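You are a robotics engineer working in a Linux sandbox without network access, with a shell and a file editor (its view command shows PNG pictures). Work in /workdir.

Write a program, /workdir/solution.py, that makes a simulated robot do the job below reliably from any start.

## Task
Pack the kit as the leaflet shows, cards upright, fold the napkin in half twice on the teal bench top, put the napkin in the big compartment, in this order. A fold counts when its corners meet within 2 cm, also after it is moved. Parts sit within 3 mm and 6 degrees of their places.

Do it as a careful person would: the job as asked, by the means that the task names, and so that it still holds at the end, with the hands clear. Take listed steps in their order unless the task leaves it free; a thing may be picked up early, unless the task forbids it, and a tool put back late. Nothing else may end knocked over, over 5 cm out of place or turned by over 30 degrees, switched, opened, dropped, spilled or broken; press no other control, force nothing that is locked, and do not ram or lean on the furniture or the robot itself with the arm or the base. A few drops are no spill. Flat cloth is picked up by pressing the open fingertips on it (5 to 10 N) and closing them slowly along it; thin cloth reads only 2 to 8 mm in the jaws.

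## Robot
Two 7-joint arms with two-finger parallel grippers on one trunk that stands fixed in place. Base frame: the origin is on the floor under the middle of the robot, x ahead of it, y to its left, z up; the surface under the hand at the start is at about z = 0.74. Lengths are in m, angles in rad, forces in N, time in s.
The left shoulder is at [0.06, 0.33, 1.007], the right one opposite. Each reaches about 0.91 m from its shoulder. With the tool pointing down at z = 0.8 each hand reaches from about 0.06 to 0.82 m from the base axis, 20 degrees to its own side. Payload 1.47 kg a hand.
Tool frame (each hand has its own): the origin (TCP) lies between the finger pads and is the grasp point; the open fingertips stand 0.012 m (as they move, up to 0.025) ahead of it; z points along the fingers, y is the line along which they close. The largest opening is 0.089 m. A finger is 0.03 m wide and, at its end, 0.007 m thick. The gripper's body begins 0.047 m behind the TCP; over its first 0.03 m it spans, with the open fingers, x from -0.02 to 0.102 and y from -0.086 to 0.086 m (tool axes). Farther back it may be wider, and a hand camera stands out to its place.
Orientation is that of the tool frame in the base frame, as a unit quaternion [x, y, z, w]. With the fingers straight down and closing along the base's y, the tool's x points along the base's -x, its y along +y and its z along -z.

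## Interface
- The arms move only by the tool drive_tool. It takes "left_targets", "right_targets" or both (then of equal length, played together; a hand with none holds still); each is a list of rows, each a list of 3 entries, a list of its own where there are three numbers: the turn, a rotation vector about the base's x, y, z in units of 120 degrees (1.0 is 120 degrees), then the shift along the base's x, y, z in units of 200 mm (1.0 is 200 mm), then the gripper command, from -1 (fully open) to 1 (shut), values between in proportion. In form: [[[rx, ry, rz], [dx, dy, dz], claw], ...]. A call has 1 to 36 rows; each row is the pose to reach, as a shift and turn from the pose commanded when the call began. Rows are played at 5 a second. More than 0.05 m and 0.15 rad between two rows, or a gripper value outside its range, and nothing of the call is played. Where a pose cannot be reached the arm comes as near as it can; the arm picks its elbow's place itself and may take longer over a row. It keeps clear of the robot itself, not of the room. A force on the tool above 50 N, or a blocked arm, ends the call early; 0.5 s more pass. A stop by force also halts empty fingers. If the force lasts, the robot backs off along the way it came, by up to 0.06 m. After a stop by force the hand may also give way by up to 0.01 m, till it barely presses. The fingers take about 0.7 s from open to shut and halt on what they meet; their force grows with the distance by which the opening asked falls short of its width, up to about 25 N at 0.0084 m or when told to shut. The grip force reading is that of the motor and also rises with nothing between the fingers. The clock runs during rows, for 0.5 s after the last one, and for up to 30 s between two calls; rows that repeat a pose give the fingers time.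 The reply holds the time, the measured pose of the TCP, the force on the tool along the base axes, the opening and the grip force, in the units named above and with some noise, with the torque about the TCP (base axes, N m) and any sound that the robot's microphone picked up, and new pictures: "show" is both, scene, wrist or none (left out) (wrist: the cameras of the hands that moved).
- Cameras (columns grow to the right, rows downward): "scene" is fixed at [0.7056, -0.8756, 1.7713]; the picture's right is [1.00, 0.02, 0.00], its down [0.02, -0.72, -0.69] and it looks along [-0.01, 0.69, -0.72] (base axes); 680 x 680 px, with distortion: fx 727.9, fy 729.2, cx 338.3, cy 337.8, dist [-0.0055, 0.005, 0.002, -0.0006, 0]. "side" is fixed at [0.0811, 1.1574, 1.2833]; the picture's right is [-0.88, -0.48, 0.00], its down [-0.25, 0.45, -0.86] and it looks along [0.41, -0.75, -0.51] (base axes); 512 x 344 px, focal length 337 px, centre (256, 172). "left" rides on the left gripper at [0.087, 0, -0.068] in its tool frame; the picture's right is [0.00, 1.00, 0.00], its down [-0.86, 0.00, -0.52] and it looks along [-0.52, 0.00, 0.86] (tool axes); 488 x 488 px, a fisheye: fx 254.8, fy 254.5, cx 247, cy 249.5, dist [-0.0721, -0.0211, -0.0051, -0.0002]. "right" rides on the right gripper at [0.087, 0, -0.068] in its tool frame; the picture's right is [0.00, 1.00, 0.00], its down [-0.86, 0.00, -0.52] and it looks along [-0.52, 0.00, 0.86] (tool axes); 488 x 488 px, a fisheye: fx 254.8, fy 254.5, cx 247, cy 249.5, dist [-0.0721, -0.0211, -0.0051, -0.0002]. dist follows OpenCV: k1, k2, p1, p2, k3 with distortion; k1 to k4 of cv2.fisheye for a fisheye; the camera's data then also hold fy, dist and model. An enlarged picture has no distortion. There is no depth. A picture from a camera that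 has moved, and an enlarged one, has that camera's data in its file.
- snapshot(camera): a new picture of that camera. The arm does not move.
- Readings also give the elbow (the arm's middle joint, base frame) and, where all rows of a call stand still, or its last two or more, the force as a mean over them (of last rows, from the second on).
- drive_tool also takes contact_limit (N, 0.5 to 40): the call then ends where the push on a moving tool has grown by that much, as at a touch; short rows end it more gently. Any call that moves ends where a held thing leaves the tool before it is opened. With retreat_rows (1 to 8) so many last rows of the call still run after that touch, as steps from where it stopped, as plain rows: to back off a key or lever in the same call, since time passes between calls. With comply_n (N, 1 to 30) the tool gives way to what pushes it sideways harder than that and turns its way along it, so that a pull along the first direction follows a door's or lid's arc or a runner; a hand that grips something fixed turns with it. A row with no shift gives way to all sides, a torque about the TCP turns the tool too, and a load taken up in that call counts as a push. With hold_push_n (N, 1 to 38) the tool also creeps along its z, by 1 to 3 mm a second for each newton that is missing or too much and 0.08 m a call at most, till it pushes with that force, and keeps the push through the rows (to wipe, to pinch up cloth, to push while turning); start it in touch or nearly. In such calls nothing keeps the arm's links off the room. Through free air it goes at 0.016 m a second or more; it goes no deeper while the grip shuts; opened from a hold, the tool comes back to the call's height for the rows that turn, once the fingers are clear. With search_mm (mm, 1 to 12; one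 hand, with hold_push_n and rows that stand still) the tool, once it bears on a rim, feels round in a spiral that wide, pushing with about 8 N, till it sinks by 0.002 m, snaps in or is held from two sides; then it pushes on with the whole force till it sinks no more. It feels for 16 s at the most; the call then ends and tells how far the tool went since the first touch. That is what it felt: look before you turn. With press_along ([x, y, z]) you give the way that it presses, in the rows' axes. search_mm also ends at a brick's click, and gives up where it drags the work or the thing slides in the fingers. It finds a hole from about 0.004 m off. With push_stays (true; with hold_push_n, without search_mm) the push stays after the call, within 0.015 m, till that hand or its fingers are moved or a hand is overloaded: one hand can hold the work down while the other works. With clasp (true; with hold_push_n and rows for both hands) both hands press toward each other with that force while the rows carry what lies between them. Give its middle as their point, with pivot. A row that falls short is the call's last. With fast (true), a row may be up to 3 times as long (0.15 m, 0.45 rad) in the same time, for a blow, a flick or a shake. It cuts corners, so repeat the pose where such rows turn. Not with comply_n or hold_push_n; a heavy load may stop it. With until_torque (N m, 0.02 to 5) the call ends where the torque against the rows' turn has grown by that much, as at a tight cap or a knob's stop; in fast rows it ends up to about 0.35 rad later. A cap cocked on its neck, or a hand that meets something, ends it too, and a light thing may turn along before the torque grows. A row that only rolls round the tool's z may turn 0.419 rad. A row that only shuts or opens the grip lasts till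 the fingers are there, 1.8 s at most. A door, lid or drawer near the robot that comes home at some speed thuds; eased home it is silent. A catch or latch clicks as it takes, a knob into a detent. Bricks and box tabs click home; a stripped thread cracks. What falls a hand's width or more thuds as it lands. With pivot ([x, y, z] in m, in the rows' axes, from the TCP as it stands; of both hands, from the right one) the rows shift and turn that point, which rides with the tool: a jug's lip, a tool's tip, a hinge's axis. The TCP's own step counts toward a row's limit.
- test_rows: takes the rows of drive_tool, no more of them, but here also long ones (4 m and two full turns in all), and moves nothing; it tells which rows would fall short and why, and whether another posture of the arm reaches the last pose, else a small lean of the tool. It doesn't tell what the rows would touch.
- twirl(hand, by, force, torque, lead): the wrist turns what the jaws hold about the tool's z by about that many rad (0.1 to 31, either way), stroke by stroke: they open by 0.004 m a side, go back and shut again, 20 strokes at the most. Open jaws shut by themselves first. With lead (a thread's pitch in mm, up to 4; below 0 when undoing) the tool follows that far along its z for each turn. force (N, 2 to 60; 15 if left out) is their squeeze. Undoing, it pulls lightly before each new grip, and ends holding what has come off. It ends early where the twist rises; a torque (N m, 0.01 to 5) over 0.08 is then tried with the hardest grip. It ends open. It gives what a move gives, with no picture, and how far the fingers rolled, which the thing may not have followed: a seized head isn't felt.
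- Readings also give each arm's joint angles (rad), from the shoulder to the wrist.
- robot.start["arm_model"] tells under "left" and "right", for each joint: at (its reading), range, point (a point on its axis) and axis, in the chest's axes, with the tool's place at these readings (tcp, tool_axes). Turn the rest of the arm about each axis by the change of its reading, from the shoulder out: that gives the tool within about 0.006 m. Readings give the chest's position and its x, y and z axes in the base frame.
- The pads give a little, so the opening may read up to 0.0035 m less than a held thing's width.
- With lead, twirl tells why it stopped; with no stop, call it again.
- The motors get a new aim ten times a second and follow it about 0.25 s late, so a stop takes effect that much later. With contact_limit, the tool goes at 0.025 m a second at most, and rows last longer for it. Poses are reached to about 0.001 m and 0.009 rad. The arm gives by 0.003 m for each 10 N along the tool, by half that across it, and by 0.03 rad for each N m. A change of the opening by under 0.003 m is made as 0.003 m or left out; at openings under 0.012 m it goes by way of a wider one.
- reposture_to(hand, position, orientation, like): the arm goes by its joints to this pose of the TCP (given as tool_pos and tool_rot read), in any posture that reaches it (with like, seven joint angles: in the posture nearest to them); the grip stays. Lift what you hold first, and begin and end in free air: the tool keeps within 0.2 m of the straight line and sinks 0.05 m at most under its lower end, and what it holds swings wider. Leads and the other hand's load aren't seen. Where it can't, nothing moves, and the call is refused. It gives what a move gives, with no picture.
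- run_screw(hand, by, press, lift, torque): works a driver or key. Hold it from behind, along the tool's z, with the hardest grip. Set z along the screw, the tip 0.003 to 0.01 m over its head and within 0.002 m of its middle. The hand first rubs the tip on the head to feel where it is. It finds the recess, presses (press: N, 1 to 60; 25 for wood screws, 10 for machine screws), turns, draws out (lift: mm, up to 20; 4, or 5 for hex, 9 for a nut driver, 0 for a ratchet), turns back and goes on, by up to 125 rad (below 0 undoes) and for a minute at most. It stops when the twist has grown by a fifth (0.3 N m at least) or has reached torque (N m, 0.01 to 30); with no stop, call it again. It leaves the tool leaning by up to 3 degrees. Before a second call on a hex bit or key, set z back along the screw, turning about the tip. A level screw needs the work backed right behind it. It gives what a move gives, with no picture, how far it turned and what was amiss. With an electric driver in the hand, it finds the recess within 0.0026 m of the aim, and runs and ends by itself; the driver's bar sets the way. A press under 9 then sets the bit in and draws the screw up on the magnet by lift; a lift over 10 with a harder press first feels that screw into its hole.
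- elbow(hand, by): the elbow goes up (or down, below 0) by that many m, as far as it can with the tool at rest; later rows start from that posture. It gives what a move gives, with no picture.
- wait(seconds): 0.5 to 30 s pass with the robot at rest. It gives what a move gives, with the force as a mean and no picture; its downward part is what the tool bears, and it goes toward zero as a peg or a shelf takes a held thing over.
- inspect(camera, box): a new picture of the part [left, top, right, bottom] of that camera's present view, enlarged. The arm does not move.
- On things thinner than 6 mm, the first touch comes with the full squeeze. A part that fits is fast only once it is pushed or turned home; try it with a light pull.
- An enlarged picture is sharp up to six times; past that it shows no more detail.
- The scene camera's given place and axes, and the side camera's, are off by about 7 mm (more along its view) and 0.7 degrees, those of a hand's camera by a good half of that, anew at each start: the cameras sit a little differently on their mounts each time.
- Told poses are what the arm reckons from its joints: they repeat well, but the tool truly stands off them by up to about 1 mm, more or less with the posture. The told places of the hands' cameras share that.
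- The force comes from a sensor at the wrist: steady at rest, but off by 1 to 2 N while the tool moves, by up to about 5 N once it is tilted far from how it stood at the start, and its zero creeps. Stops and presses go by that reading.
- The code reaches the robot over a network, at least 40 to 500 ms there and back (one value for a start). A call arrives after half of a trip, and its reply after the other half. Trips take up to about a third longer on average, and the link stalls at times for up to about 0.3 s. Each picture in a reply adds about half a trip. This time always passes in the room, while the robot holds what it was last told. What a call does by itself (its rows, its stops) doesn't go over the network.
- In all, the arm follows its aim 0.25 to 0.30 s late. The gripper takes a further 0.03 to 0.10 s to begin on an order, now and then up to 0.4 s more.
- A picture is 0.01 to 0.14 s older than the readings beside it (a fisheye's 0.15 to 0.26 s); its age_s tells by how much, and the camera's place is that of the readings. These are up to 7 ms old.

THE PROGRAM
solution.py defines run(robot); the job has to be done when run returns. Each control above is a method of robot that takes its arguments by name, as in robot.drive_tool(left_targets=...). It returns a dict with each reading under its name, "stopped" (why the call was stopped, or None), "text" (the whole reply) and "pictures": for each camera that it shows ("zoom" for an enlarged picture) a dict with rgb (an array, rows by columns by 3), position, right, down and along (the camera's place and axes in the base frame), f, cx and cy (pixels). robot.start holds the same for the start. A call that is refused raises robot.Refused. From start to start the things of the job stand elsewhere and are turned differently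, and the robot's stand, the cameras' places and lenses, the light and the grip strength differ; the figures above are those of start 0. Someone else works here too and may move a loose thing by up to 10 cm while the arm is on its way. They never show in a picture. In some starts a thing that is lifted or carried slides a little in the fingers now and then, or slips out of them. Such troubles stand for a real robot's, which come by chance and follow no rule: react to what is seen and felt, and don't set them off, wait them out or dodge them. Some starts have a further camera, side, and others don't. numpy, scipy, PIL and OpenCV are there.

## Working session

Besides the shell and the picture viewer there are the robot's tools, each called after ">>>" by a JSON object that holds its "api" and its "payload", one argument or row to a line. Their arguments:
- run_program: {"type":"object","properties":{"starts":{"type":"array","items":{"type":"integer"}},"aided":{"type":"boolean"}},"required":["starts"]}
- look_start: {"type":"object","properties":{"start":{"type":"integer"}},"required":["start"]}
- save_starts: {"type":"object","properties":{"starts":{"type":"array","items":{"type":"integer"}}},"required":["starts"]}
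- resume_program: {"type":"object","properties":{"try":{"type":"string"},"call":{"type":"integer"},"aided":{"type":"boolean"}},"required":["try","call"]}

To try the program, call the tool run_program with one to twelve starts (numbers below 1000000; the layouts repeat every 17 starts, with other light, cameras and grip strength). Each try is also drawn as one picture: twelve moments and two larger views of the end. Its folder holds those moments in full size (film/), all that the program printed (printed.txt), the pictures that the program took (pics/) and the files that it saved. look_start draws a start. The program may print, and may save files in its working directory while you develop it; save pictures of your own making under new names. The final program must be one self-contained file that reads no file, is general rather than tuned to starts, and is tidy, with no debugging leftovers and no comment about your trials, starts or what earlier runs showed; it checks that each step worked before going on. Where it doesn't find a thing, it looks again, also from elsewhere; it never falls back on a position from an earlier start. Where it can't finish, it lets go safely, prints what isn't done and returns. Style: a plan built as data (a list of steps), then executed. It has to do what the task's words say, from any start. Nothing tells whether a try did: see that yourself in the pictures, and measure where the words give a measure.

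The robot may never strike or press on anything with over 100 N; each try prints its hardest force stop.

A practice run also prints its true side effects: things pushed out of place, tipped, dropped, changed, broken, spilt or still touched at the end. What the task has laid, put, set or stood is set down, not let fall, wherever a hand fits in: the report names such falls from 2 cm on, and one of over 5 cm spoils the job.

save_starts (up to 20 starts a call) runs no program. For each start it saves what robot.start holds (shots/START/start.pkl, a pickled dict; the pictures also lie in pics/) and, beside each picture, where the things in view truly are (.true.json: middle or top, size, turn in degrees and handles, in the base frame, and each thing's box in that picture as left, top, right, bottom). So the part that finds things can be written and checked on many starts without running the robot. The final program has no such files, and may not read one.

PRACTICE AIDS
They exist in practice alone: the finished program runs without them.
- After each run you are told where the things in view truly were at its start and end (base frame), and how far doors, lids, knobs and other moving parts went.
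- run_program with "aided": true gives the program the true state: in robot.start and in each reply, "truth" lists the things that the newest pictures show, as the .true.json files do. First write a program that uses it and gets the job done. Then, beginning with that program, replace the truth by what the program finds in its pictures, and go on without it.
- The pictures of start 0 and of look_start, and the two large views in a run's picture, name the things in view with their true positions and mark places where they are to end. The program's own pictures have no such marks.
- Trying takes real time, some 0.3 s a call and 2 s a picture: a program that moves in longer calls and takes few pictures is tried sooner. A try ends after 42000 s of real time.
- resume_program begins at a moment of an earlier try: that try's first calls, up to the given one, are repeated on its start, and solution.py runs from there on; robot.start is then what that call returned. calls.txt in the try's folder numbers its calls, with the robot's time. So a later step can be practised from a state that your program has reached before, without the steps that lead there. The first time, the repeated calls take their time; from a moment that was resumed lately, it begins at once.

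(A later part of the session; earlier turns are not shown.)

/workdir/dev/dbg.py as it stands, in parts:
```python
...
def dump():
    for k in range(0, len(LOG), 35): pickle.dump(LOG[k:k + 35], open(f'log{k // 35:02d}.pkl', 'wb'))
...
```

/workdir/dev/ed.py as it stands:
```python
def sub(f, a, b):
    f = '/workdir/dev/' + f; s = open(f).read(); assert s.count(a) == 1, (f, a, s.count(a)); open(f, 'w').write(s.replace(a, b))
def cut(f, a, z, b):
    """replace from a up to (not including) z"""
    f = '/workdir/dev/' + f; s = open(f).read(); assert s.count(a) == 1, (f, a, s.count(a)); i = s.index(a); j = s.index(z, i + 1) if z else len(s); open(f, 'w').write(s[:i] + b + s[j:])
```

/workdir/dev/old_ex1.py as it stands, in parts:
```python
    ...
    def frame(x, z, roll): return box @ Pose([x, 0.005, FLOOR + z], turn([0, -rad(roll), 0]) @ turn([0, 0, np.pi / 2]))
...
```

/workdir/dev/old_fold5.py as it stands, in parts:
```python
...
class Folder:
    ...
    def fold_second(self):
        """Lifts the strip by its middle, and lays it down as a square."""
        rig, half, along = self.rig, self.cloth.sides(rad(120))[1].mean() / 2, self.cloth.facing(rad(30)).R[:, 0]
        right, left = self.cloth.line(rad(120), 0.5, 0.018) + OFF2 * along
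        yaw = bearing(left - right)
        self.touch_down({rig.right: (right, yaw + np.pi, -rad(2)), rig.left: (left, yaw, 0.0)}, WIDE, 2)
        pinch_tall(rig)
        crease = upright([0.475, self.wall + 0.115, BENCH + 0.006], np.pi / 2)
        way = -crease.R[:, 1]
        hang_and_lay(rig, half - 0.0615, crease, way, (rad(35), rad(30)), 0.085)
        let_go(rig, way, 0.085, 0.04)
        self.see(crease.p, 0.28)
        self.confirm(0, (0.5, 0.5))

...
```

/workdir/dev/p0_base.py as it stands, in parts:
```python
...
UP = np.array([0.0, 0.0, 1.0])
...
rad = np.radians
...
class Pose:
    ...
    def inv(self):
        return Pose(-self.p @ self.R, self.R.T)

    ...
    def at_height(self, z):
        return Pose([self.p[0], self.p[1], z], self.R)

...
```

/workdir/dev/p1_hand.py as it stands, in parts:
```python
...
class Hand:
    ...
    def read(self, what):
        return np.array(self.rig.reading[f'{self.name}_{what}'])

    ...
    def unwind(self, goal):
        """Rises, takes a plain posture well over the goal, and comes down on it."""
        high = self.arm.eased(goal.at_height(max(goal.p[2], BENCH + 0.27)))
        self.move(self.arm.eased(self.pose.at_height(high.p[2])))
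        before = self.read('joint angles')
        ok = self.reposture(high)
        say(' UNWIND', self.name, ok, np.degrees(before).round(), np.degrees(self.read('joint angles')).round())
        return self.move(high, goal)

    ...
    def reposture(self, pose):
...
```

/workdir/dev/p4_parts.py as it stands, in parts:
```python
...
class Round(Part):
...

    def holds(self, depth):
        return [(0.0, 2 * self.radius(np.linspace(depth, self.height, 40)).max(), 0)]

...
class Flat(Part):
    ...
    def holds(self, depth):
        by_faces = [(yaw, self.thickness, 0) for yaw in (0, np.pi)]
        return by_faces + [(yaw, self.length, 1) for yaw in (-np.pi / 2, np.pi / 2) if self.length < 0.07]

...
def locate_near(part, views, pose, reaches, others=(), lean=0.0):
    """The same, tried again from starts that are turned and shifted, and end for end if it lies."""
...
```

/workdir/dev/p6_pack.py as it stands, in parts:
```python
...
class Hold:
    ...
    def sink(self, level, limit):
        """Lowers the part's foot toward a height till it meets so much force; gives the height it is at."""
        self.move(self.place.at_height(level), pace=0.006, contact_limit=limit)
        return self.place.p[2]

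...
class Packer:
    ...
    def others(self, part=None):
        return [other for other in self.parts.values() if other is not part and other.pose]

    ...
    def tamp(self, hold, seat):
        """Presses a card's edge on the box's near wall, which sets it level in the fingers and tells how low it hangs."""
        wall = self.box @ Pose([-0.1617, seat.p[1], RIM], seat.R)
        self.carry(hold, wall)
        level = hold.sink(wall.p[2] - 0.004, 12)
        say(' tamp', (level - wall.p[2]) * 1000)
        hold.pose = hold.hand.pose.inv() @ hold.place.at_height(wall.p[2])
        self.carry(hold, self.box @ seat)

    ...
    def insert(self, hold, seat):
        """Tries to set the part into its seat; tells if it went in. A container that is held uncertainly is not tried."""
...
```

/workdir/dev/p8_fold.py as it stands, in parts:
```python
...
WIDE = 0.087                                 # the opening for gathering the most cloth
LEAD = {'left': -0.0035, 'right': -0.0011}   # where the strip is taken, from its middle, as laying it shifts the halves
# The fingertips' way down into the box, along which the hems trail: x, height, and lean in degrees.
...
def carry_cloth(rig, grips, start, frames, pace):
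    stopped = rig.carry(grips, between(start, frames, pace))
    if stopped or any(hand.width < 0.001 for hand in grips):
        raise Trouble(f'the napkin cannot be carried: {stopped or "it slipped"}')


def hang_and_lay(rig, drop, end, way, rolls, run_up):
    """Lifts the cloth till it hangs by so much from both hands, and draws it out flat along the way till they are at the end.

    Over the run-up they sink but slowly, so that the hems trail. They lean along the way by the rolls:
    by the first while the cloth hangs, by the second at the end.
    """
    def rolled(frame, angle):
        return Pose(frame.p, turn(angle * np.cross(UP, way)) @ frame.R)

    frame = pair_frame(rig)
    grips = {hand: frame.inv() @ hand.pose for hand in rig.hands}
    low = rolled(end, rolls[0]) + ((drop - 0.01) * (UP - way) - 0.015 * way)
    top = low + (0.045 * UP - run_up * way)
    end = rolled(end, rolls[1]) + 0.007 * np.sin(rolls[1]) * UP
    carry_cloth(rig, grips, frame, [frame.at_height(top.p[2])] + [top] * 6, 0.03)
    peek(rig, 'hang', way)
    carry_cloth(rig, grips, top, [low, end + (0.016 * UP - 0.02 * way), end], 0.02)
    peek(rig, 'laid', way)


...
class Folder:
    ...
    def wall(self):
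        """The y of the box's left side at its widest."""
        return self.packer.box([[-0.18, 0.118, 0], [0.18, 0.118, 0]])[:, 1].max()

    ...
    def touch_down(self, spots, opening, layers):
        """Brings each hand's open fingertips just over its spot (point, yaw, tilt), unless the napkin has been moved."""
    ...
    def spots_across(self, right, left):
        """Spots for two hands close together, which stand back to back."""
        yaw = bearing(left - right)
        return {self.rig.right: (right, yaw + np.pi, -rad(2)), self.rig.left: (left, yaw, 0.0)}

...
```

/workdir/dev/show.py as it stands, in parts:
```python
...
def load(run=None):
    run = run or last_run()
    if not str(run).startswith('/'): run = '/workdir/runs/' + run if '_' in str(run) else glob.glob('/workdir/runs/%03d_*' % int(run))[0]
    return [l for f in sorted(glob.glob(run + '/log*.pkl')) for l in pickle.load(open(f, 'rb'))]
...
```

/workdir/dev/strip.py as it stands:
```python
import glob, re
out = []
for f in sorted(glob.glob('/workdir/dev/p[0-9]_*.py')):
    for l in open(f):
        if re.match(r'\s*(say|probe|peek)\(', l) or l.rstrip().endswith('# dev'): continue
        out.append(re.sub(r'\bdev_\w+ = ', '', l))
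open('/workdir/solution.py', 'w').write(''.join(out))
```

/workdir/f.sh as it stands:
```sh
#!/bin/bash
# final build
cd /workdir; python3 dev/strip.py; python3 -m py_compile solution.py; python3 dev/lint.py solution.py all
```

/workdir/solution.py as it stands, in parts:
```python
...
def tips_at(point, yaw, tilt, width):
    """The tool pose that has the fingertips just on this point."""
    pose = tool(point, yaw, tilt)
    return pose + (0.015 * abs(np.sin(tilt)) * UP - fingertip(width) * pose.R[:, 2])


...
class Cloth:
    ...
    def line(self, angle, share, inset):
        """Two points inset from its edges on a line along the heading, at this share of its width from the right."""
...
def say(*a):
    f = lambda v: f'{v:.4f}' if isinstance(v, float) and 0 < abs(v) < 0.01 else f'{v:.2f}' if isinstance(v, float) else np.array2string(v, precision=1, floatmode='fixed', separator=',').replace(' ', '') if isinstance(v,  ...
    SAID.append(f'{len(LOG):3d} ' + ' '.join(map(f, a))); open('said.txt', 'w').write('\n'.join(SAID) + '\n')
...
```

>>> {"api": "run_program", "payload": {
  "starts": [77,78,79,80,81,82,83,84],
  "aided": true
}}

```text
start 77: the program ran to its end; ended at 28 s after 18 calls; force stops 0; side effects: none; picture: runs/095_start77/film.png
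truly, at the start (base frame, m): gift box middle [0.628, -0.052, 0.758], turned -91.0 degrees; dill seed jar middle [0.62, -0.397, 0.773], turned 153.0 degrees; mustard seed jar middle [0.483, -0.329, 0.773], turned -65.0 degrees; chilli flake jar middle [0.695, -0.274, 0.773], turned 47.0 degrees; peppercorn jar middle [0.513, -0.44, 0.773], turned -20.0 degrees; garlic bulb middle [0.69, -0.454, 0.766], turned 136.0 degrees; salt pot middle [0.575, -0.311, 0.769], turned 104.0 degrees; vinegar bottle middle [0.815, -0.398, 0.793], turned 61.0 degrees; wooden tamper middle [0.672, -0.348, 0.785], turned 90.0 degrees; box divider middle [0.573, -0.215, 0.767], turned 0.0 degrees; gift card middle [0.743, -0.214, 0.773], turned 0.0 degrees; kit price ticket middle [0.861, -0.306, 0.769], turned -97.0 degrees; napkin middle [0.583, 0.301, 0.742], its own corners [[0.415, 0.439, 0.741], [0.446, 0.134, 0.741], [0.752, 0.159, 0.741], [0.72, 0.473, 0.741]], 92% lying open; teal bench top top [0.613, 0.09, 0.74], turned -90.0 degrees; big compartment top [0.572, -0.052, 0.746], turned -91.0 degrees; cup tread middle [0.488, -0.81, 0.746], turned -90.0 degrees
truly, at the end (base frame, m): gift box middle [0.628, -0.052, 0.758], turned -91.0 degrees; dill seed jar middle [0.62, -0.397, 0.773], turned 153.0 degrees; mustard seed jar middle [0.483, -0.329, 0.773], turned -65.0 degrees; chilli flake jar middle [0.695, -0.274, 0.773], turned 47.0 degrees; peppercorn jar middle [0.513, -0.44, 0.773], turned -20.0 degrees; garlic bulb middle [0.69, -0.454, 0.766], turned 136.0 degrees; salt pot middle [0.575, -0.311, 0.769], turned 104.0 degrees; vinegar bottle middle [0.815, -0.398, 0.793], turned 61.0 degrees; wooden tamper middle [0.672, -0.348, 0.785], turned 90.0 degrees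; box divider middle [0.573, -0.215, 0.767], turned 0.0 degrees; gift card middle [0.743, -0.214, 0.773], turned 0.0 degrees; kit price ticket middle [0.861, -0.306, 0.769], turned -97.0 degrees; napkin middle [0.583, 0.301, 0.742], its own corners [[0.415, 0.439, 0.741], [0.446, 0.134, 0.741], [0.752, 0.159, 0.741], [0.72, 0.473, 0.741]], 92% lying open; teal bench top top [0.613, 0.09, 0.74], turned -90.0 degrees; big compartment top [0.572, -0.052, 0.746], turned -91.0 degrees; pickling kit leaflet middle [0.928, 0.195, 0.873], turned -89.0 degrees

start 78: the program ran to its end; ended at 31 s after 18 calls; force stops 0; side effects: none; picture: runs/095_start78/film.png
truly, at the start (base frame, m): gift box middle [0.581, -0.028, 0.758], turned -92.0 degrees; dill seed jar middle [0.396, -0.299, 0.773], turned -117.0 degrees; mustard seed jar middle [0.856, -0.261, 0.773], turned -14.0 degrees; chilli flake jar middle [0.62, -0.314, 0.773], turned -172.0 degrees; peppercorn jar middle [0.504, -0.462, 0.773], turned 13.0 degrees; garlic bulb middle [0.366, -0.386, 0.766], turned 112.0 degrees; salt pot middle [0.938, -0.289, 0.769], turned 136.0 degrees; vinegar bottle middle [0.519, -0.307, 0.793], turned 26.0 degrees; wooden tamper middle [0.593, -0.395, 0.785], turned 179.0 degrees; box divider middle [0.584, -0.208, 0.767], turned 2.0 degrees; gift card middle [0.754, -0.201, 0.773], turned 2.0 degrees; kit price ticket middle [0.703, -0.38, 0.769], turned -73.0 degrees; napkin middle [0.604, 0.291, 0.742], its own corners [[0.468, 0.461, 0.741], [0.435, 0.157, 0.741], [0.739, 0.117, 0.741], [0.774, 0.43, 0.741]], 92% lying open; teal bench top top [0.613, 0.09, 0.74], turned -90.0 degrees; big compartment top [0.526, -0.025, 0.746], turned -92.0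 degrees; divider rack middle [0.639, -0.206, 0.748], turned 2.0 degrees
truly, at the end (base frame, m): gift box middle [0.581, -0.028, 0.758], turned -92.0 degrees; dill seed jar middle [0.396, -0.299, 0.773], turned -117.0 degrees; mustard seed jar middle [0.856, -0.261, 0.773], turned -14.0 degrees; chilli flake jar middle [0.62, -0.314, 0.773], turned -172.0 degrees; peppercorn jar middle [0.504, -0.462, 0.773], turned 13.0 degrees; garlic bulb middle [0.366, -0.386, 0.766], turned 112.0 degrees; salt pot middle [0.938, -0.289, 0.769], turned 136.0 degrees; vinegar bottle middle [0.519, -0.307, 0.793], turned 26.0 degrees; wooden tamper middle [0.593, -0.395, 0.785], turned 179.0 degrees; box divider middle [0.584, -0.208, 0.767], turned 2.0 degrees; gift card middle [0.754, -0.201, 0.773], turned 2.0 degrees; kit price ticket middle [0.703, -0.38, 0.769], turned -73.0 degrees; napkin middle [0.604, 0.291, 0.742], its own corners [[0.468, 0.461, 0.741], [0.435, 0.157, 0.741], [0.739, 0.117, 0.741], [0.774, 0.43, 0.741]], 92% lying open; teal bench top top [0.613, 0.09, 0.74], turned -90.0 degrees; big compartment top [0.526, -0.025, 0.746], turned -92.0 degrees; pickling kit leaflet middle [0.939, 0.22, 0.873], turned -90.0 degrees

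start 79: the program ran to its end; ended at 30 s after 18 calls; force stops 0; side effects: none; picture: runs/095_start79/film.png
truly, at the start (base frame, m): gift box middle [0.576, -0.142, 0.758], turned -85.0 degrees; dill seed jar middle [0.677, -0.525, 0.773], turned -157.0 degrees; mustard seed jar middle [0.644, -0.418, 0.773], turned -173.0 degrees; chilli flake jar middle [0.866, -0.337, 0.773], turned 50.0 degrees; peppercorn jar middle [0.528, -0.514, 0.773], turned -112.0 degrees; garlic bulb middle [0.704, -0.415, 0.766], turned -147.0 degrees; salt pot middle [0.507, -0.441, 0.769], turned 86.0 degrees; vinegar bottle middle [0.365, -0.49, 0.793], turned 17.0 degrees; wooden tamper middle [0.354, -0.382, 0.785], turned -50.0 degrees; box divider middle [0.55, -0.344, 0.767], turned -1.0 degrees; gift card middle [0.72, -0.345, 0.773], turned -1.0 degrees; kit price ticket middle [0.855, -0.428, 0.769], turned -71.0 degrees; napkin middle [0.594, 0.24, 0.742], its own corners [[0.439, 0.393, 0.741], [0.442, 0.087, 0.741], [0.749, 0.084, 0.741], [0.745, 0.399, 0.741]], 92% lying open; teal bench top top [0.613, -0.01, 0.74], turned -90.0 degrees; big compartment top [0.52, -0.147, 0.746], turned -85.0 degrees
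truly, at the end (base frame, m): gift box middle [0.576, -0.142, 0.758], turned -85.0 degrees; dill seed jar middle [0.677, -0.525, 0.773], turned -157.0 degrees; mustard seed jar middle [0.644, -0.418, 0.773], turned -173.0 degrees; chilli flake jar middle [0.866, -0.337, 0.773], turned 50.0 degrees; peppercorn jar middle [0.528, -0.514, 0.773], turned -112.0 degrees; garlic bulb middle [0.704, -0.415, 0.766], turned -147.0 degrees; salt pot middle [0.507, -0.441, 0.769], turned 86.0 degrees; vinegar bottle middle [0.365, -0.49, 0.793], turned 17.0 degrees; wooden tamper middle [0.354, -0.382, 0.785], turned -50.0 degrees; box divider middle [0.55, -0.344, 0.767], turned -1.0 degrees; gift card middle [0.72, -0.345, 0.773], turned -1.0 degrees; kit price ticket middle [0.855, -0.428, 0.769], turned -71.0 degrees; napkin middle [0.594, 0.24, 0.742], its own corners [[0.439, 0.393, 0.741], [0.442, 0.087, 0.741], [0.749, 0.084, 0.741], [0.745, 0.399, 0.741]], 92% lying open; teal bench top top [0.613, -0.01, 0.74], turned -90.0 degrees; big compartment top [0.52, -0.147, 0.746], turned -85.0 degrees; pickling kit leaflet middle [0.926, 0.12, 0.873], turned -92.0 degrees

start 80: the program ran to its end; ended at 28 s after 18 calls; force stops 0; side effects: none; picture: runs/095_start80/film.png
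truly, at the start (base frame, m): gift box middle [0.631, -0.054, 0.758], turned -89.0 degrees; dill seed jar middle [0.807, -0.435, 0.773], turned -137.0 degrees; mustard seed jar middle [0.908, -0.223, 0.773], turned 74.0 degrees; chilli flake jar middle [0.334, -0.267, 0.773], turned 25.0 degrees; peppercorn jar middle [0.466, -0.315, 0.773], turned -101.0 degrees; garlic bulb middle [0.704, -0.31, 0.766], turned 104.0 degrees; salt pot middle [0.536, -0.286, 0.769], turned 152.0 degrees; vinegar bottle middle [0.376, -0.092, 0.793], turned -84.0 degrees; wooden tamper middle [0.669, -0.374, 0.785], turned 114.0 degrees; box divider middle [0.573, -0.215, 0.767], turned 0.0 degrees; gift card middle [0.743, -0.214, 0.773], turned 0.0 degrees; kit price ticket middle [0.845, -0.302, 0.769], turned -64.0 degrees; napkin middle [0.639, 0.336, 0.742], its own corners [[0.457, 0.455, 0.741], [0.521, 0.155, 0.741], [0.823, 0.214, 0.741], [0.756, 0.522, 0.741]], 92% lying open; teal bench top top [0.613, 0.09, 0.74], turned -90.0 degrees; big compartment top [0.575, -0.055, 0.746], turned -89.0 degrees; divider rack middle [0.628, -0.215, 0.748], turned 0.0 degrees
truly, at the end (base frame, m): gift box middle [0.631, -0.054, 0.758], turned -89.0 degrees; dill seed jar middle [0.807, -0.435, 0.773], turned -137.0 degrees; mustard seed jar middle [0.908, -0.223, 0.773], turned 74.0 degrees; chilli flake jar middle [0.334, -0.267, 0.773], turned 25.0 degrees; peppercorn jar middle [0.466, -0.315, 0.773], turned -101.0 degrees; garlic bulb middle [0.704, -0.31, 0.766], turned 104.0 degrees; salt pot middle [0.536, -0.286, 0.769], turned 152.0 degrees; vinegar bottle middle [0.376, -0.092, 0.793], turned -84.0 degrees; wooden tamper middle [0.669, -0.374, 0.785], turned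 114.0 degrees; box divider middle [0.573, -0.215, 0.767], turned 0.0 degrees; gift card middle [0.743, -0.214, 0.773], turned 0.0 degrees; kit price ticket middle [0.845, -0.302, 0.769], turned -64.0 degrees; napkin middle [0.639, 0.336, 0.742], its own corners [[0.457, 0.455, 0.741], [0.521, 0.155, 0.741], [0.823, 0.214, 0.741], [0.756, 0.522, 0.741]], 92% lying open; teal bench top top [0.613, 0.09, 0.74], turned -90.0 degrees; big compartment top [0.575, -0.055, 0.746], turned -89.0 degrees; pickling kit leaflet middle [0.933, 0.196, 0.873], turned -91.0 degrees

start 81: the program ran to its end; ended at 28 s after 18 calls; force stops 0; side effects: none; picture: runs/095_start81/film.png
truly, at the start (base frame, m): gift box middle [0.539, -0.045, 0.758], turned -94.0 degrees; dill seed jar middle [0.846, -0.418, 0.773], turned -64.0 degrees; mustard seed jar middle [0.859, -0.278, 0.773], turned 66.0 degrees; chilli flake jar middle [0.42, -0.447, 0.773], turned 81.0 degrees; peppercorn jar middle [0.653, -0.426, 0.773], turned 119.0 degrees; garlic bulb middle [0.432, -0.336, 0.766], turned 50.0 degrees; salt pot middle [0.341, -0.279, 0.769], turned -44.0 degrees; vinegar bottle middle [0.591, -0.415, 0.793], turned -179.0 degrees; wooden tamper middle [0.747, -0.411, 0.785], turned 158.0 degrees; box divider middle [0.546, -0.238, 0.767], turned 6.0 degrees; gift card middle [0.715, -0.22, 0.773], turned 6.0 degrees; kit price ticket middle [0.669, -0.351, 0.769], turned -52.0 degrees; napkin middle [0.547, 0.282, 0.742], its own corners [[0.361, 0.395, 0.741], [0.434, 0.098, 0.741], [0.734, 0.166, 0.741], [0.658, 0.471, 0.741]], 92% lying open; teal bench top top [0.613, 0.09, 0.74], turned -90.0 degrees; big compartment top [0.483, -0.041, 0.746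], turned -94.0 degrees; cup tread middle [0.488, -0.81, 0.746], turned -90.0 degrees
truly, at the end (base frame, m): gift box middle [0.539, -0.045, 0.758], turned -94.0 degrees; dill seed jar middle [0.846, -0.418, 0.773], turned -64.0 degrees; mustard seed jar middle [0.859, -0.278, 0.773], turned 66.0 degrees; chilli flake jar middle [0.42, -0.447, 0.773], turned 81.0 degrees; peppercorn jar middle [0.653, -0.426, 0.773], turned 119.0 degrees; garlic bulb middle [0.432, -0.336, 0.766], turned 50.0 degrees; salt pot middle [0.341, -0.279, 0.769], turned -44.0 degrees; vinegar bottle middle [0.591, -0.415, 0.793], turned -179.0 degrees; wooden tamper middle [0.747, -0.411, 0.785], turned 158.0 degrees; box divider middle [0.546, -0.238, 0.767], turned 6.0 degrees; gift card middle [0.715, -0.22, 0.773], turned 6.0 degrees; kit price ticket middle [0.669, -0.351, 0.769], turned -52.0 degrees; napkin middle [0.547, 0.282, 0.742], its own corners [[0.361, 0.395, 0.741], [0.434, 0.098, 0.741], [0.734, 0.166, 0.741], [0.658, 0.471, 0.741]], 92% lying open; teal bench top top [0.613, 0.09, 0.74], turned -90.0 degrees; big compartment top [0.483, -0.041, 0.746], turned -94.0 degrees; pickling kit leaflet middle [0.933, 0.228, 0.873], turned -87.0 degrees

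start 82: the program ran to its end; ended at 27 s after 18 calls; force stops 0; side effects: none; picture: runs/095_start82/film.png
truly, at the start (base frame, m): gift box middle [0.596, -0.058, 0.758], turned -92.0 degrees; dill seed jar middle [0.568, -0.393, 0.773], turned 87.0 degrees; mustard seed jar middle [0.349, -0.262, 0.773], turned 153.0 degrees; chilli flake jar middle [0.718, -0.356, 0.773], turned -125.0 degrees; peppercorn jar middle [0.459, -0.272, 0.773], turned 100.0 degrees; garlic bulb middle [0.634, -0.376, 0.766], turned -5.0 degrees; salt pot middle [0.63, -0.299, 0.769], turned -148.0 degrees; vinegar bottle middle [0.804, -0.395, 0.793], turned -172.0 degrees; wooden tamper middle [0.383, -0.347, 0.785], turned -41.0 degrees; box divider middle [0.573, -0.215, 0.767], turned 0.0 degrees; gift card middle [0.743, -0.214, 0.773], turned 0.0 degrees; kit price ticket middle [0.859, -0.208, 0.769], turned -95.0 degrees; napkin middle [0.635, 0.311, 0.742], its own corners [[0.459, 0.44, 0.741], [0.507, 0.137, 0.741], [0.812, 0.179, 0.741], [0.762, 0.49, 0.741]], 93% lying open; teal bench top top [0.613, 0.09, 0.74], turned -90.0 degrees; big compartment top [0.54, -0.056, 0.746], turned -92.0 degrees; cup tread middle [0.488, -0.81, 0.746], turned -90.0 degrees
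truly, at the end (base frame, m): gift box middle [0.596, -0.058, 0.758], turned -92.0 degrees; dill seed jar middle [0.568, -0.393, 0.773], turned 87.0 degrees; mustard seed jar middle [0.349, -0.262, 0.773], turned 153.0 degrees; chilli flake jar middle [0.718, -0.356, 0.773], turned -125.0 degrees; peppercorn jar middle [0.459, -0.272, 0.773], turned 100.0 degrees; garlic bulb middle [0.634, -0.376, 0.766], turned -5.0 degrees; salt pot middle [0.63, -0.299, 0.769], turned -148.0 degrees; vinegar bottle middle [0.804, -0.395, 0.793], turned -172.0 degrees; wooden tamper middle [0.383, -0.347, 0.785], turned -41.0 degrees; box divider middle [0.573, -0.215, 0.767], turned 0.0 degrees; gift card middle [0.743, -0.214, 0.773], turned 0.0 degrees; kit price ticket middle [0.859, -0.208, 0.769], turned -95.0 degrees; napkin middle [0.635, 0.311, 0.742], its own corners [[0.459, 0.44, 0.741], [0.507, 0.137, 0.741], [0.812, 0.179, 0.741], [0.762, 0.49, 0.741]], 93% lying open; teal bench top top [0.613, 0.09, 0.74], turned -90.0 degrees; big compartment top [0.54, -0.056, 0.746], turned -92.0 degrees; pickling kit leaflet middle [0.916, 0.273, 0.873], turned -91.0 degrees

start 83: the program ran to its end; ended at 27 s after 18 calls; force stops 0; side effects: none; picture: runs/095_start83/film.png
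truly, at the start (base frame, m): gift box middle [0.616, -0.059, 0.758], turned -90.0 degrees; dill seed jar middle [0.904, -0.138, 0.773], turned -79.0 degrees; mustard seed jar middle [0.374, -0.208, 0.773], turned -154.0 degrees; chilli flake jar middle [0.464, -0.326, 0.773], turned -51.0 degrees; peppercorn jar middle [0.669, -0.356, 0.773], turned 107.0 degrees; garlic bulb middle [0.55, -0.31, 0.766], turned -27.0 degrees; salt pot middle [0.635, -0.285, 0.769], turned 35.0 degrees; vinegar bottle middle [0.533, -0.427, 0.793], turned -173.0 degrees; wooden tamper middle [0.32, -0.292, 0.785], turned 84.0 degrees; box divider middle [0.544, -0.213, 0.767], turned -1.0 degrees; gift card middle [0.714, -0.215, 0.773], turned -1.0 degrees; kit price ticket middle [0.731, -0.381, 0.769], turned -96.0 degrees; napkin middle [0.559, 0.305, 0.742], its own corners [[0.377, 0.425, 0.741], [0.44, 0.125, 0.741], [0.742, 0.182, 0.741], [0.677, 0.49, 0.741]], 93% lying open; teal bench top top [0.613, 0.09, 0.74], turned -90.0 degrees; big compartment top [0.56, -0.058, 0.746], turned -90.0 degrees; divider rack middle [0.599, -0.213, 0.748], turned -1.0 degrees
truly, at the end (base frame, m): gift box middle [0.616, -0.059, 0.758], turned -90.0 degrees; dill seed jar middle [0.904, -0.138, 0.773], turned -79.0 degrees; mustard seed jar middle [0.374, -0.208, 0.773], turned -154.0 degrees; chilli flake jar middle [0.464, -0.326, 0.773], turned -51.0 degrees; peppercorn jar middle [0.669, -0.356, 0.773], turned 107.0 degrees; garlic bulb middle [0.55, -0.31, 0.766], turned -27.0 degrees; salt pot middle [0.635, -0.285, 0.769], turned 35.0 degrees; vinegar bottle middle [0.533, -0.427, 0.793], turned -173.0 degrees; wooden tamper middle [0.32, -0.292, 0.785], turned 84.0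 degrees; box divider middle [0.544, -0.213, 0.767], turned -1.0 degrees; gift card middle [0.714, -0.215, 0.773], turned -1.0 degrees; kit price ticket middle [0.731, -0.381, 0.769], turned -96.0 degrees; napkin middle [0.559, 0.305, 0.742], its own corners [[0.377, 0.425, 0.741], [0.44, 0.125, 0.741], [0.742, 0.182, 0.741], [0.677, 0.49, 0.741]], 93% lying open; teal bench top top [0.613, 0.09, 0.74], turned -90.0 degrees; big compartment top [0.56, -0.058, 0.746], turned -90.0 degrees; pickling kit leaflet middle [0.926, 0.148, 0.873], turned -86.0 degrees

start 84: the program ran to its end; ended at 26 s after 18 calls; force stops 0; side effects: none; picture: runs/095_start84/film.png
truly, at the start (base frame, m): gift box middle [0.621, -0.134, 0.758], turned -94.0 degrees; dill seed jar middle [0.443, -0.386, 0.773], turned 58.0 degrees; mustard seed jar middle [0.481, -0.544, 0.773], turned 55.0 degrees; chilli flake jar middle [0.851, -0.415, 0.773], turned 173.0 degrees; peppercorn jar middle [0.49, -0.447, 0.773], turned 52.0 degrees; garlic bulb middle [0.681, -0.391, 0.766], turned 88.0 degrees; salt pot middle [0.313, -0.372, 0.769], turned 44.0 degrees; vinegar bottle middle [0.824, -0.316, 0.793], turned -100.0 degrees; wooden tamper middle [0.642, -0.473, 0.785], turned 61.0 degrees; box divider middle [0.528, -0.31, 0.767], turned 1.0 degrees; gift card middle [0.698, -0.305, 0.773], turned 1.0 degrees; kit price ticket middle [0.743, -0.399, 0.769], turned -82.0 degrees; napkin middle [0.617, 0.219, 0.742], its own corners [[0.451, 0.359, 0.741], [0.478, 0.054, 0.741], [0.784, 0.075, 0.741], [0.756, 0.389, 0.741]], 93% lying open; teal bench top top [0.613, -0.01, 0.74], turned -90.0 degrees; big compartment top [0.565, -0.13, 0.746], turned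 -94.0 degrees; divider rack middle [0.583, -0.308, 0.748], turned 1.0 degrees
truly, at the end (base frame, m): gift box middle [0.621, -0.134, 0.758], turned -94.0 degrees; dill seed jar middle [0.443, -0.386, 0.773], turned 58.0 degrees; mustard seed jar middle [0.481, -0.544, 0.773], turned 55.0 degrees; chilli flake jar middle [0.851, -0.415, 0.773], turned 173.0 degrees; peppercorn jar middle [0.49, -0.447, 0.773], turned 52.0 degrees; garlic bulb middle [0.681, -0.391, 0.766], turned 88.0 degrees; salt pot middle [0.313, -0.372, 0.769], turned 44.0 degrees; vinegar bottle middle [0.824, -0.316, 0.793], turned -100.0 degrees; wooden tamper middle [0.642, -0.473, 0.785], turned 61.0 degrees; box divider middle [0.528, -0.31, 0.767], turned 1.0 degrees; gift card middle [0.698, -0.305, 0.773], turned 1.0 degrees; kit price ticket middle [0.743, -0.399, 0.769], turned -82.0 degrees; napkin middle [0.617, 0.219, 0.742], its own corners [[0.451, 0.359, 0.741], [0.478, 0.054, 0.741], [0.784, 0.075, 0.741], [0.756, 0.389, 0.741]], 93% lying open; teal bench top top [0.613, -0.01, 0.74], turned -90.0 degrees; big compartment top [0.565, -0.13, 0.746], turned -94.0 degrees; pickling kit leaflet middle [0.929, 0.163, 0.873], turned -88.0 degrees
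```

```bash
cd /workdir && ./f.sh; cat > /tmp/v4.py <<'E'
import sys; sys.path.insert(0,'/workdir/dev')
from lib import *
ims=[]
for n in range(77,85):
    l=pickle.load(open(f'runs/095_start{n}/log00.pkl','rb'))[-1]; ims.append(l['rgb']); print(l['rgb'].shape)
ref=ims[0]; out=[]
sift=cv2.SIFT_create(); k0,d0=sift.detectAndCompute(ref,None)
for im in ims:
    k,d=sift.detectAndCompute(im,None); m=[a for a,b in cv2.BFMatcher().knnMatch(d,d0,k=2) if a.distance<0.7*b.distance]
    H,_=cv2.findHomography(np.float32([k[a.queryIdx].pt for a in m]),np.float32([k0[a.trainIdx].pt for a in m]),cv2.RANSAC,2)
    out.append(cv2.warpPerspective(im,H,ref.shape[1::-1],flags=cv2.INTER_CUBIC))
pickle.dump(out,open('/tmp/leaf.pkl','wb'))
cv2.imwrite('/tmp/m1.png',cv2.resize(ref,None,fx=1.5,fy=1.5,interpolation=cv2.INTER_CUBIC)[...,::-1])
E
python3 /tmp/v4.py
```

```text
unused: []
unused in unwind {'ok', 'before'}
unused in holds {'depth'}
unused in tamp {'level'}
long lines: [1193, 1643, 1711, 1753]
(488, 488, 3)
(488, 488, 3)
(488, 488, 3)
(488, 488, 3)
(488, 488, 3)
(488, 488, 3)
(488, 488, 3)
(488, 488, 3)
```

View /tmp/m1.png

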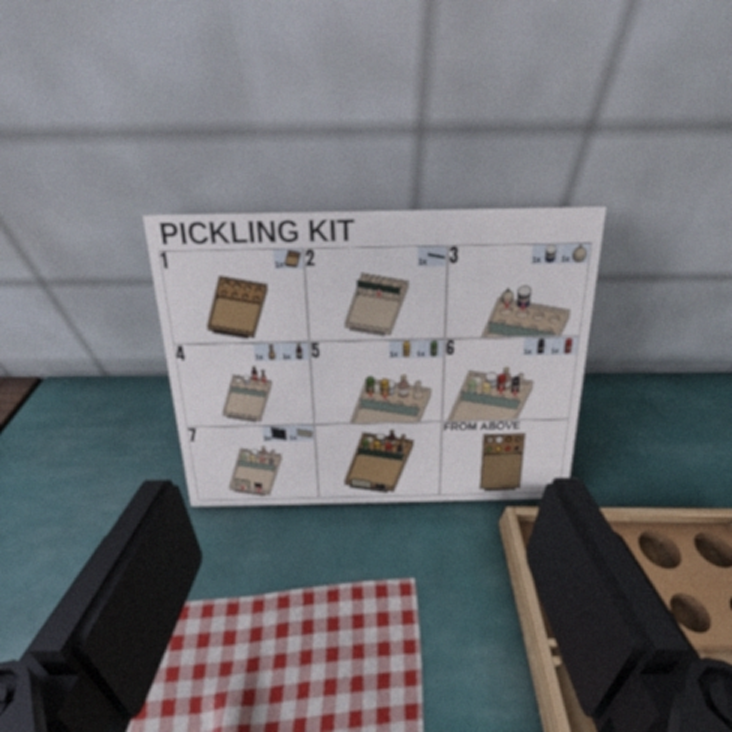

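```bash
cd /workdir && python3 - <<'E'
import pickle, cv2, numpy as np
o=pickle.load(open('/tmp/leaf.pkl','rb'))
c=[cv2.resize(im[160:335,105:400],None,fx=1.5,fy=1.5,interpolation=cv2.INTER_CUBIC) for im in o]; c.append(c[0]*0)
cv2.imwrite('/tmp/m1.png',np.vstack([np.hstack(c[k:k+3]) for k in (0,3,6)])[...,::-1])
E
```

```text
(no output)
```

View /tmp/m1.png

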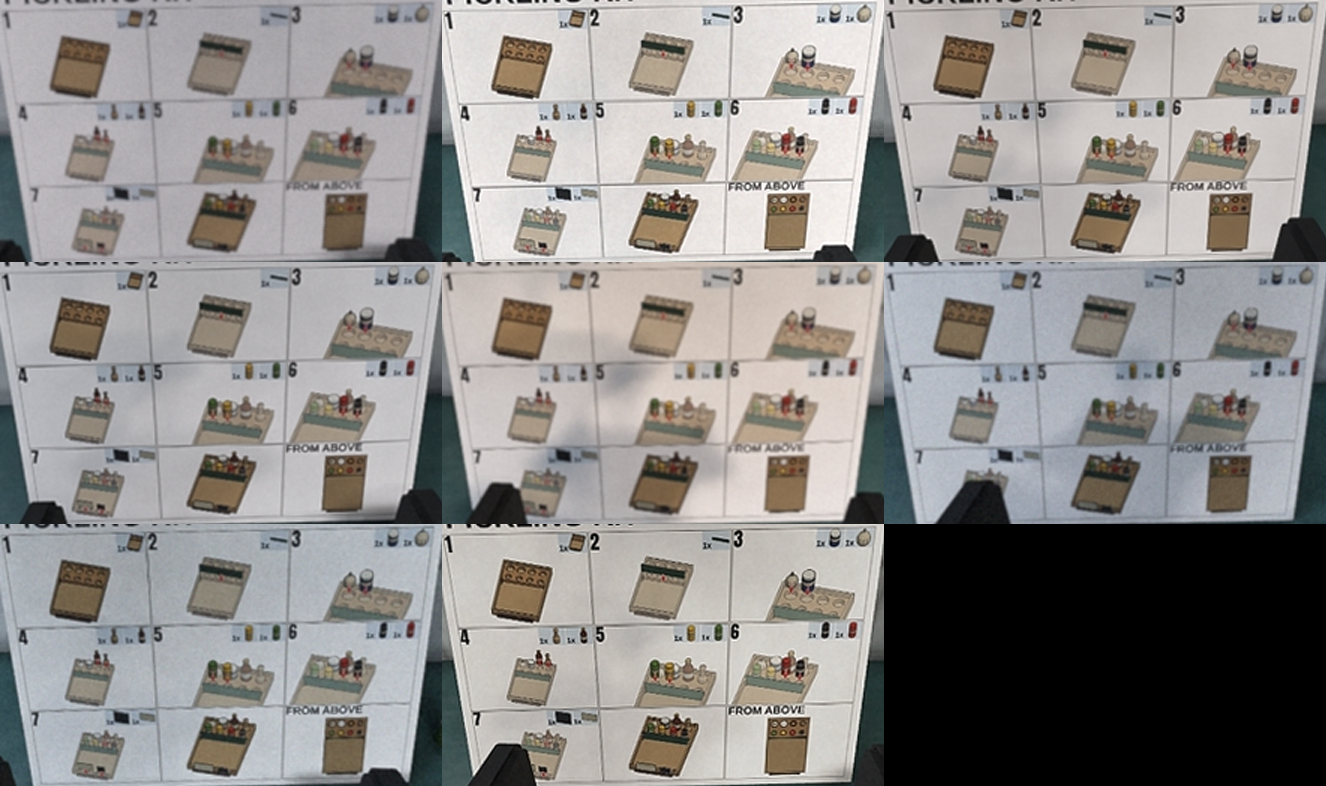

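```bash
cd /workdir; cat f.sh dev/strip.py dev/lint.py; for n in 1193 1643 1711 1753; do sed -n ${n}p solution.py; done; awk 'length>130' solution.py | wc -l; awk 'length>120' solution.py | wc -l; wc solution.py; head -5 solution.py
```

```text
#!/bin/bash
# final build
cd /workdir; python3 dev/strip.py; python3 -m py_compile solution.py; python3 dev/lint.py solution.py all
import glob, re
out = []
for f in sorted(glob.glob('/workdir/dev/p[0-9]_*.py')):
    for l in open(f):
        if re.match(r'\s*(say|probe|peek)\(', l) or l.rstrip().endswith('# dev'): continue
        out.append(re.sub(r'\bdev_\w+ = ', '', l))
open('/workdir/solution.py', 'w').write(''.join(out))
import ast, builtins, sys, symtable, collections
src = open(sys.argv[1]).read(); tree = ast.parse(src)
top = symtable.symtable(src, 'x', 'exec'); known = {s.get_name() for s in top.get_symbols() if s.is_assigned() or s.is_imported() or s.is_namespace()} | set(dir(builtins))
def walk(t):
    for s in t.get_symbols():
        if s.is_global() and s.is_referenced() and s.get_name() not in known and not s.get_name().startswith('__'): print('undefined', s.get_name(), 'in', t.get_name())
    for c in t.get_children(): walk(c)
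walk(top)
funcs, methods, props = {}, collections.defaultdict(list), set()
for n in tree.body:
    if isinstance(n, ast.FunctionDef): funcs[n.name] = [(n, 0)]
    if isinstance(n, ast.ClassDef):
        for m in n.body:
            if isinstance(m, ast.FunctionDef):
                if not any('property' in ast.unparse(d) for d in m.decorator_list): methods[m.name].append((m, 1))
                else: props.add(m.name)
                if m.name == '__init__': funcs[n.name] = [(m, 1)]
def fits(call, f, skip):
    names = [a.arg for a in f.args.args][skip:]; need = names[:len(names) - len(f.args.defaults)]
    if any(isinstance(a, ast.Starred) for a in call.args) or any(k.arg is None for k in call.keywords): return True
    kw = [k.arg for k in call.keywords]
    if len(call.args) > len(names) and not f.args.vararg: return False
    if not f.args.kwarg and any(k not in names + [a.arg for a in f.args.kwonlyargs] for k in kw): return False
    return all(n in kw for n in need[len(call.args):])
attrs = {n.attr for n in ast.walk(tree) if isinstance(n, ast.Attribute) and isinstance(n.ctx, ast.Store)} | set(methods) | props
attrs |= {t.id for c in tree.body if isinstance(c, ast.ClassDef) for a in c.body if isinstance(a, ast.Assign) for t in ast.walk(a) if isinstance(t, ast.Name)}
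for c in ast.walk(tree):
    if isinstance(c, ast.Attribute) and isinstance(c.value, ast.Name) and c.value.id in ('self', 'rig', 'hand', 'part', 'hold', 'view', 'packer', 'folder', 'take', 'put', 'pose', 'room') and c.attr not in attrs: print('attr?', c.lineno, c.attr)
    if isinstance(c, ast.Call):
        cands = funcs.get(c.func.id) if isinstance(c.func, ast.Name) else methods.get(c.func.attr) if isinstance(c.func, ast.Attribute) and c.func.attr != '__init__' and ast.unparse(c.func.value) not in ('np', 'cv2', 'np.linalg') else None
        if cands and not any(fits(c, *f) for f in cands): print('arity', c.lineno, ast.unparse(c)[:80])
if len(sys.argv) > 2:
    used = collections.Counter([n.id for n in ast.walk(tree) if isinstance(n, ast.Name) and isinstance(n.ctx, ast.Load)] + [n.attr for n in ast.walk(tree) if isinstance(n, ast.Attribute) and isinstance(n.ctx, ast.Load)])
    print('unused:', [n for n in (known - set(dir(builtins))) | attrs if not used[n] and not n.startswith('__') and n != 'run'])
    for f in ast.walk(tree):
        if isinstance(f, ast.FunctionDef):
            st = {n.id for n in ast.walk(f) if isinstance(n, ast.Name) and isinstance(n.ctx, ast.Store)} | {a.arg for a in f.args.args}; ld = {n.id for n in ast.walk(f) if isinstance(n, ast.Name) and isinstance(n.ctx, ast.Load)}
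            if st - ld - {'_', 'self'}: print('unused in', f.name, st - ld - {'_', 'self'})
    print('long lines:', [k + 1 for k, l in enumerate(src.split('\n')) if len(l) > 135])
        pose, met = locate_near(part, views, part.pose, (0.004, 0.003, 0.002, 0.001, 0.0007), self.others(part), 0.01 * bool(part.rest))
        poses = {hand: tips_at(point + (self.level + 0.003 + 0.0015 * layers) * UP, yaw, tilt, opening) for hand, (point, yaw, tilt) in spots.items()}
        self.touch_down(self.spots_across(*self.cloth.line(rad(120), 0.5, 0.018) + np.outer([LEAD['right'], LEAD['left']], along)), WIDE, 2)
        carry_cloth(rig, {hand: frame.inv() @ hand.pose for hand in rig.hands}, frame, [frame.at_height(landing[0].p[2]), *landing], 0.018)
6
41
 1819 11732 92095 solution.py
from functools import cached_property

import cv2
import numpy as np
from scipy.spatial.transform import Rotation
```

```bash
cd /workdir && cp -r dev/p[0-9]_*.py bak/ && python3 - <<'E'
import sys; sys.path.insert(0,'dev')
from ed import *
sub('p0_base.py','from functools import cached_property','''"""Packs the pickling kit as its leaflet shows, folds the napkin twice and lays it in the big compartment.

Everything is found with the hand cameras, which are first calibrated on the box. make_plan lists the steps.
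"""
from functools import cached_property''')
sub('p1_hand.py',"""        before = self.read('joint angles')
        ok = self.reposture(high)
        say(' UNWIND', self.name, ok,""","""        before = self.read('joint angles')  # dev
        dev_ok = self.reposture(high)
        say(' UNWIND', self.name, dev_ok,""")
sub('p4_parts.py',"    def holds(self, depth):\n        by_faces","    def holds(self, _):\n        by_faces")
sub('p6_pack.py',"level = hold.sink(wall.p[2] - 0.004, 12)\n        say(' tamp', (level","dev_level = hold.sink(wall.p[2] - 0.004, 12)\n        say(' tamp', (dev_level")
sub('p6_pack.py',"""        pose, met = locate_near(part, views, part.pose, (0.004, 0.003, 0.002, 0.001, 0.0007), self.others(part), 0.01 * bool(part.rest))""",
"""        reaches = (0.004, 0.003, 0.002, 0.001, 0.0007)
        pose, met = locate_near(part, views, part.pose, reaches, self.others(part), 0.01 * bool(part.rest))""")
sub('p8_fold.py',"""        poses = {hand: tips_at(point + (self.level + 0.003 + 0.0015 * layers) * UP, yaw, tilt, opening) for hand, (point, yaw, tilt) in spots.items()}""",
"""        over = (self.level + 0.003 + 0.0015 * layers) * UP
        poses = {hand: tips_at(point + over, yaw, tilt, opening) for hand, (point, yaw, tilt) in spots.items()}""")
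sub('p8_fold.py',"""        self.touch_down(self.spots_across(*self.cloth.line(rad(120), 0.5, 0.018) + np.outer([LEAD['right'], LEAD['left']], along)), WIDE, 2)""",
"""        right, left = self.cloth.line(rad(120), 0.5, 0.018)
        self.touch_down(self.spots_across(right + LEAD['right'] * along, left + LEAD['left'] * along), WIDE, 2)""")
sub('p8_fold.py',"""        carry_cloth(rig, {hand: frame.inv() @ hand.pose for hand in rig.hands}, frame, [frame.at_height(landing[0].p[2]), *landing], 0.018)""",
"""        grips = {hand: frame.inv() @ hand.pose for hand in rig.hands}
        carry_cloth(rig, grips, frame, [frame.at_height(landing[0].p[2]), *landing], 0.018)""")
sub('p8_fold.py',"LEAD = {'left': -0.0035, 'right': -0.0011}","LEAD = {'left': -0.0033, 'right': -0.0011}")
E
./f.sh; awk 'length>120 {print NR": "$0}' solution.py | cut -c1-150
```

```text
unused: []
long lines: []
415:         return self.play({hand: [hand.pose] * rows for hand in hands}, {hand: [claw_for(width)] * rows for hand in hands})
552:             change = -np.linalg.solve(J.T @ (J * w[:, None]) + np.diag(spread ** -2), J.T @ (w * miss) + x / spread ** 2)
674:             rows += [edge([x, y - length / 2 + 0.002, LEDGE], [x, y + length / 2 - 0.002, LEDGE], [out, 0, 0], 1, 0.003),
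699:         rows += [edge([0.015, s * (half + 0.007), tip - 0.014], [0.015, s * (half + 0.007), tip - 0.001], [0, s, 0], 1, 0.0006),
768:     """A container, given in mm by its profile (r, z), the heights of its label's edges and its stripes (from, to, colour)."""
791:         """The ways to hold it as it lies: by its belly at any slant that keeps it off the palm, or also at or by its ends."""
810:         below, above = (np.array([1e3, *slopes, -1e3])[np.searchsorted(self.z, levels + step)] for step in (-1e-6, 1e-6))
854:                     rows.append(edge(centre - reach, centre + reach, unit(one + other), step=np.clip(norm(reach) / 15, 0.0003, 0.004)))
867:         Round('garlic bulb', 0, [(15, 0), (18, 5.5), (19.3, 9), (19.5, 19.5), (17, 27.5), (10, 36), (4, 42), (3, 52)], [],
872:               [(0, 29, AMBER), (29, 55, LABEL), (55, 90, AMBER)], {0.088: 0}, [(0.105, GOLD, [0.018]), (0.072, AMBER, [0.034])]),
890:         nearer = [other.pose(other.cloud) for other in others if norm(other.pose.p - view.eye.p) < norm(pose.p - view.eye.p)]
914:     """Finds the parts by their colours first, then by their outlines, also as fallen ones if asked. Gives those not found."""
924:                     pose, met = locate(part, nearest(spot), spot.at_height(room.ground(spot.p)) @ rest, (0.005, 0.003, 0.002))
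949: HAND_LUMPS = MM * np.array([[[-23, 0, -77], [23, 50, -47]], [[-31, 0, -110], [31, 56, -77]], [[-40, 0, -300], [40, 60, -110]],
976:         hull = pose(np.where(corners([0, 0, 0], [1, 1, 1])[:, None], high, low * [1, 0, 1] - high * [0, 1, 0]).reshape(-1, 3))
1056:             self.pose = view.tcp.inv() @ locate(part, [view], place, (0.002, 0.001, 0.0007), lean=0.01 * bool(part.rest))[0]
1169:         """Looks over the bench till every part still to be packed is found; anew, from all places and for fallen ones too."""
1224:         aside = norm(points[:, :2] - start.p[:2] - shares[:, None] * way, axis=1) - norm(hold.part.cloud[:, :2], axis=1).max()
1225:         foot = max(BENCH + 0.06, points[aside < 0.03, 2].max(initial=0) + 0.02, points[aside < 0.15, 2].max(initial=0) - 0.025)
1227:         stations = hand.route(goal @ hold.pose.inv(), foot + hand.pose.p[2] - hold.place.p[2] if start.stands else CRUISE)
1248:         """Presses a card's edge on the box's near wall, which sets it level in the fingers and tells how low it hangs."""
1279:         """Tries to set the part into its seat; tells if it went in. A container that is held uncertainly is not tried."""
1341:             ways = [(extra + 15 * abs(skew), goal, skew) for skew in rad([0, 20, -20, 38, -38]) for extra, goal in goals]
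1443:         red = seen & (cv2.dilate(inside, np.ones((7, 7))) < cv2.dilate(inside, np.ones((15, 15)))) & (tone[..., 0] > 0.7)
1460:     cloth = (plain & (tone[..., 0] > 0.6 * white)).astype(np.uint8) & cv2.dilate(check, disc(45)) & cv2.dilate(red, disc(33))
1489:     """Presses the fingertips on the cloth and slowly shuts or opens them; given a way, only the finger on that side moves.
1494:     ramp = [*np.linspace(wide, max(wide - 0.016, narrow, 0.0135), 5), *np.arange(wide - 0.022, max(narrow, 0.0135), -0.006), narrow]
1499:                       {hand: [claw_for(width) for width in widths] for hand in hands}, hold_push_n=force, press_along=[0, 0, -1])
1516:     """Takes a pleat of a single layer in each hand, pressing harder till none comes up empty; gives the force it took."""
1591:     """Lifts the cloth till it hangs by so much from both hands, and draws it out flat along the way till they are at the end.
1637:                 if view.inside(pixels, 12).all() and not sample(cv2.dilate(gripper_mask(view), np.ones((9, 9))), pixels).any():
1646:         """Brings each hand's open fingertips just over its spot (point, yaw, tilt), unless the napkin has been moved."""
1660:         """Presses the left hand's open fingertips on a point of the cloth, and slides it along from one frame to another."""
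1726:         """Draws the top layer out to the other hems by a small pleat, while its check shows that it falls short of them."""
1751:         poses = {hand: hand.pose + ((0.078 - WIDE) / 2 * way + (fingertip(0.078) - fingertip(WIDE)) * UP) for hand in rig.hands}
1758:         landing = [box @ Pose([x, 0, FLOOR + z], turn([0, rad(lean), 0]) @ turn([0, 0, np.pi / 2])) for x, z, lean in LANDING]
1779:         if abs(box.inv()(self.cloth.outline) - BAY)[:, :2].max() > 0.115 or self.cloth.sides(box.yaw).min() < 0.3 * self.size:
```

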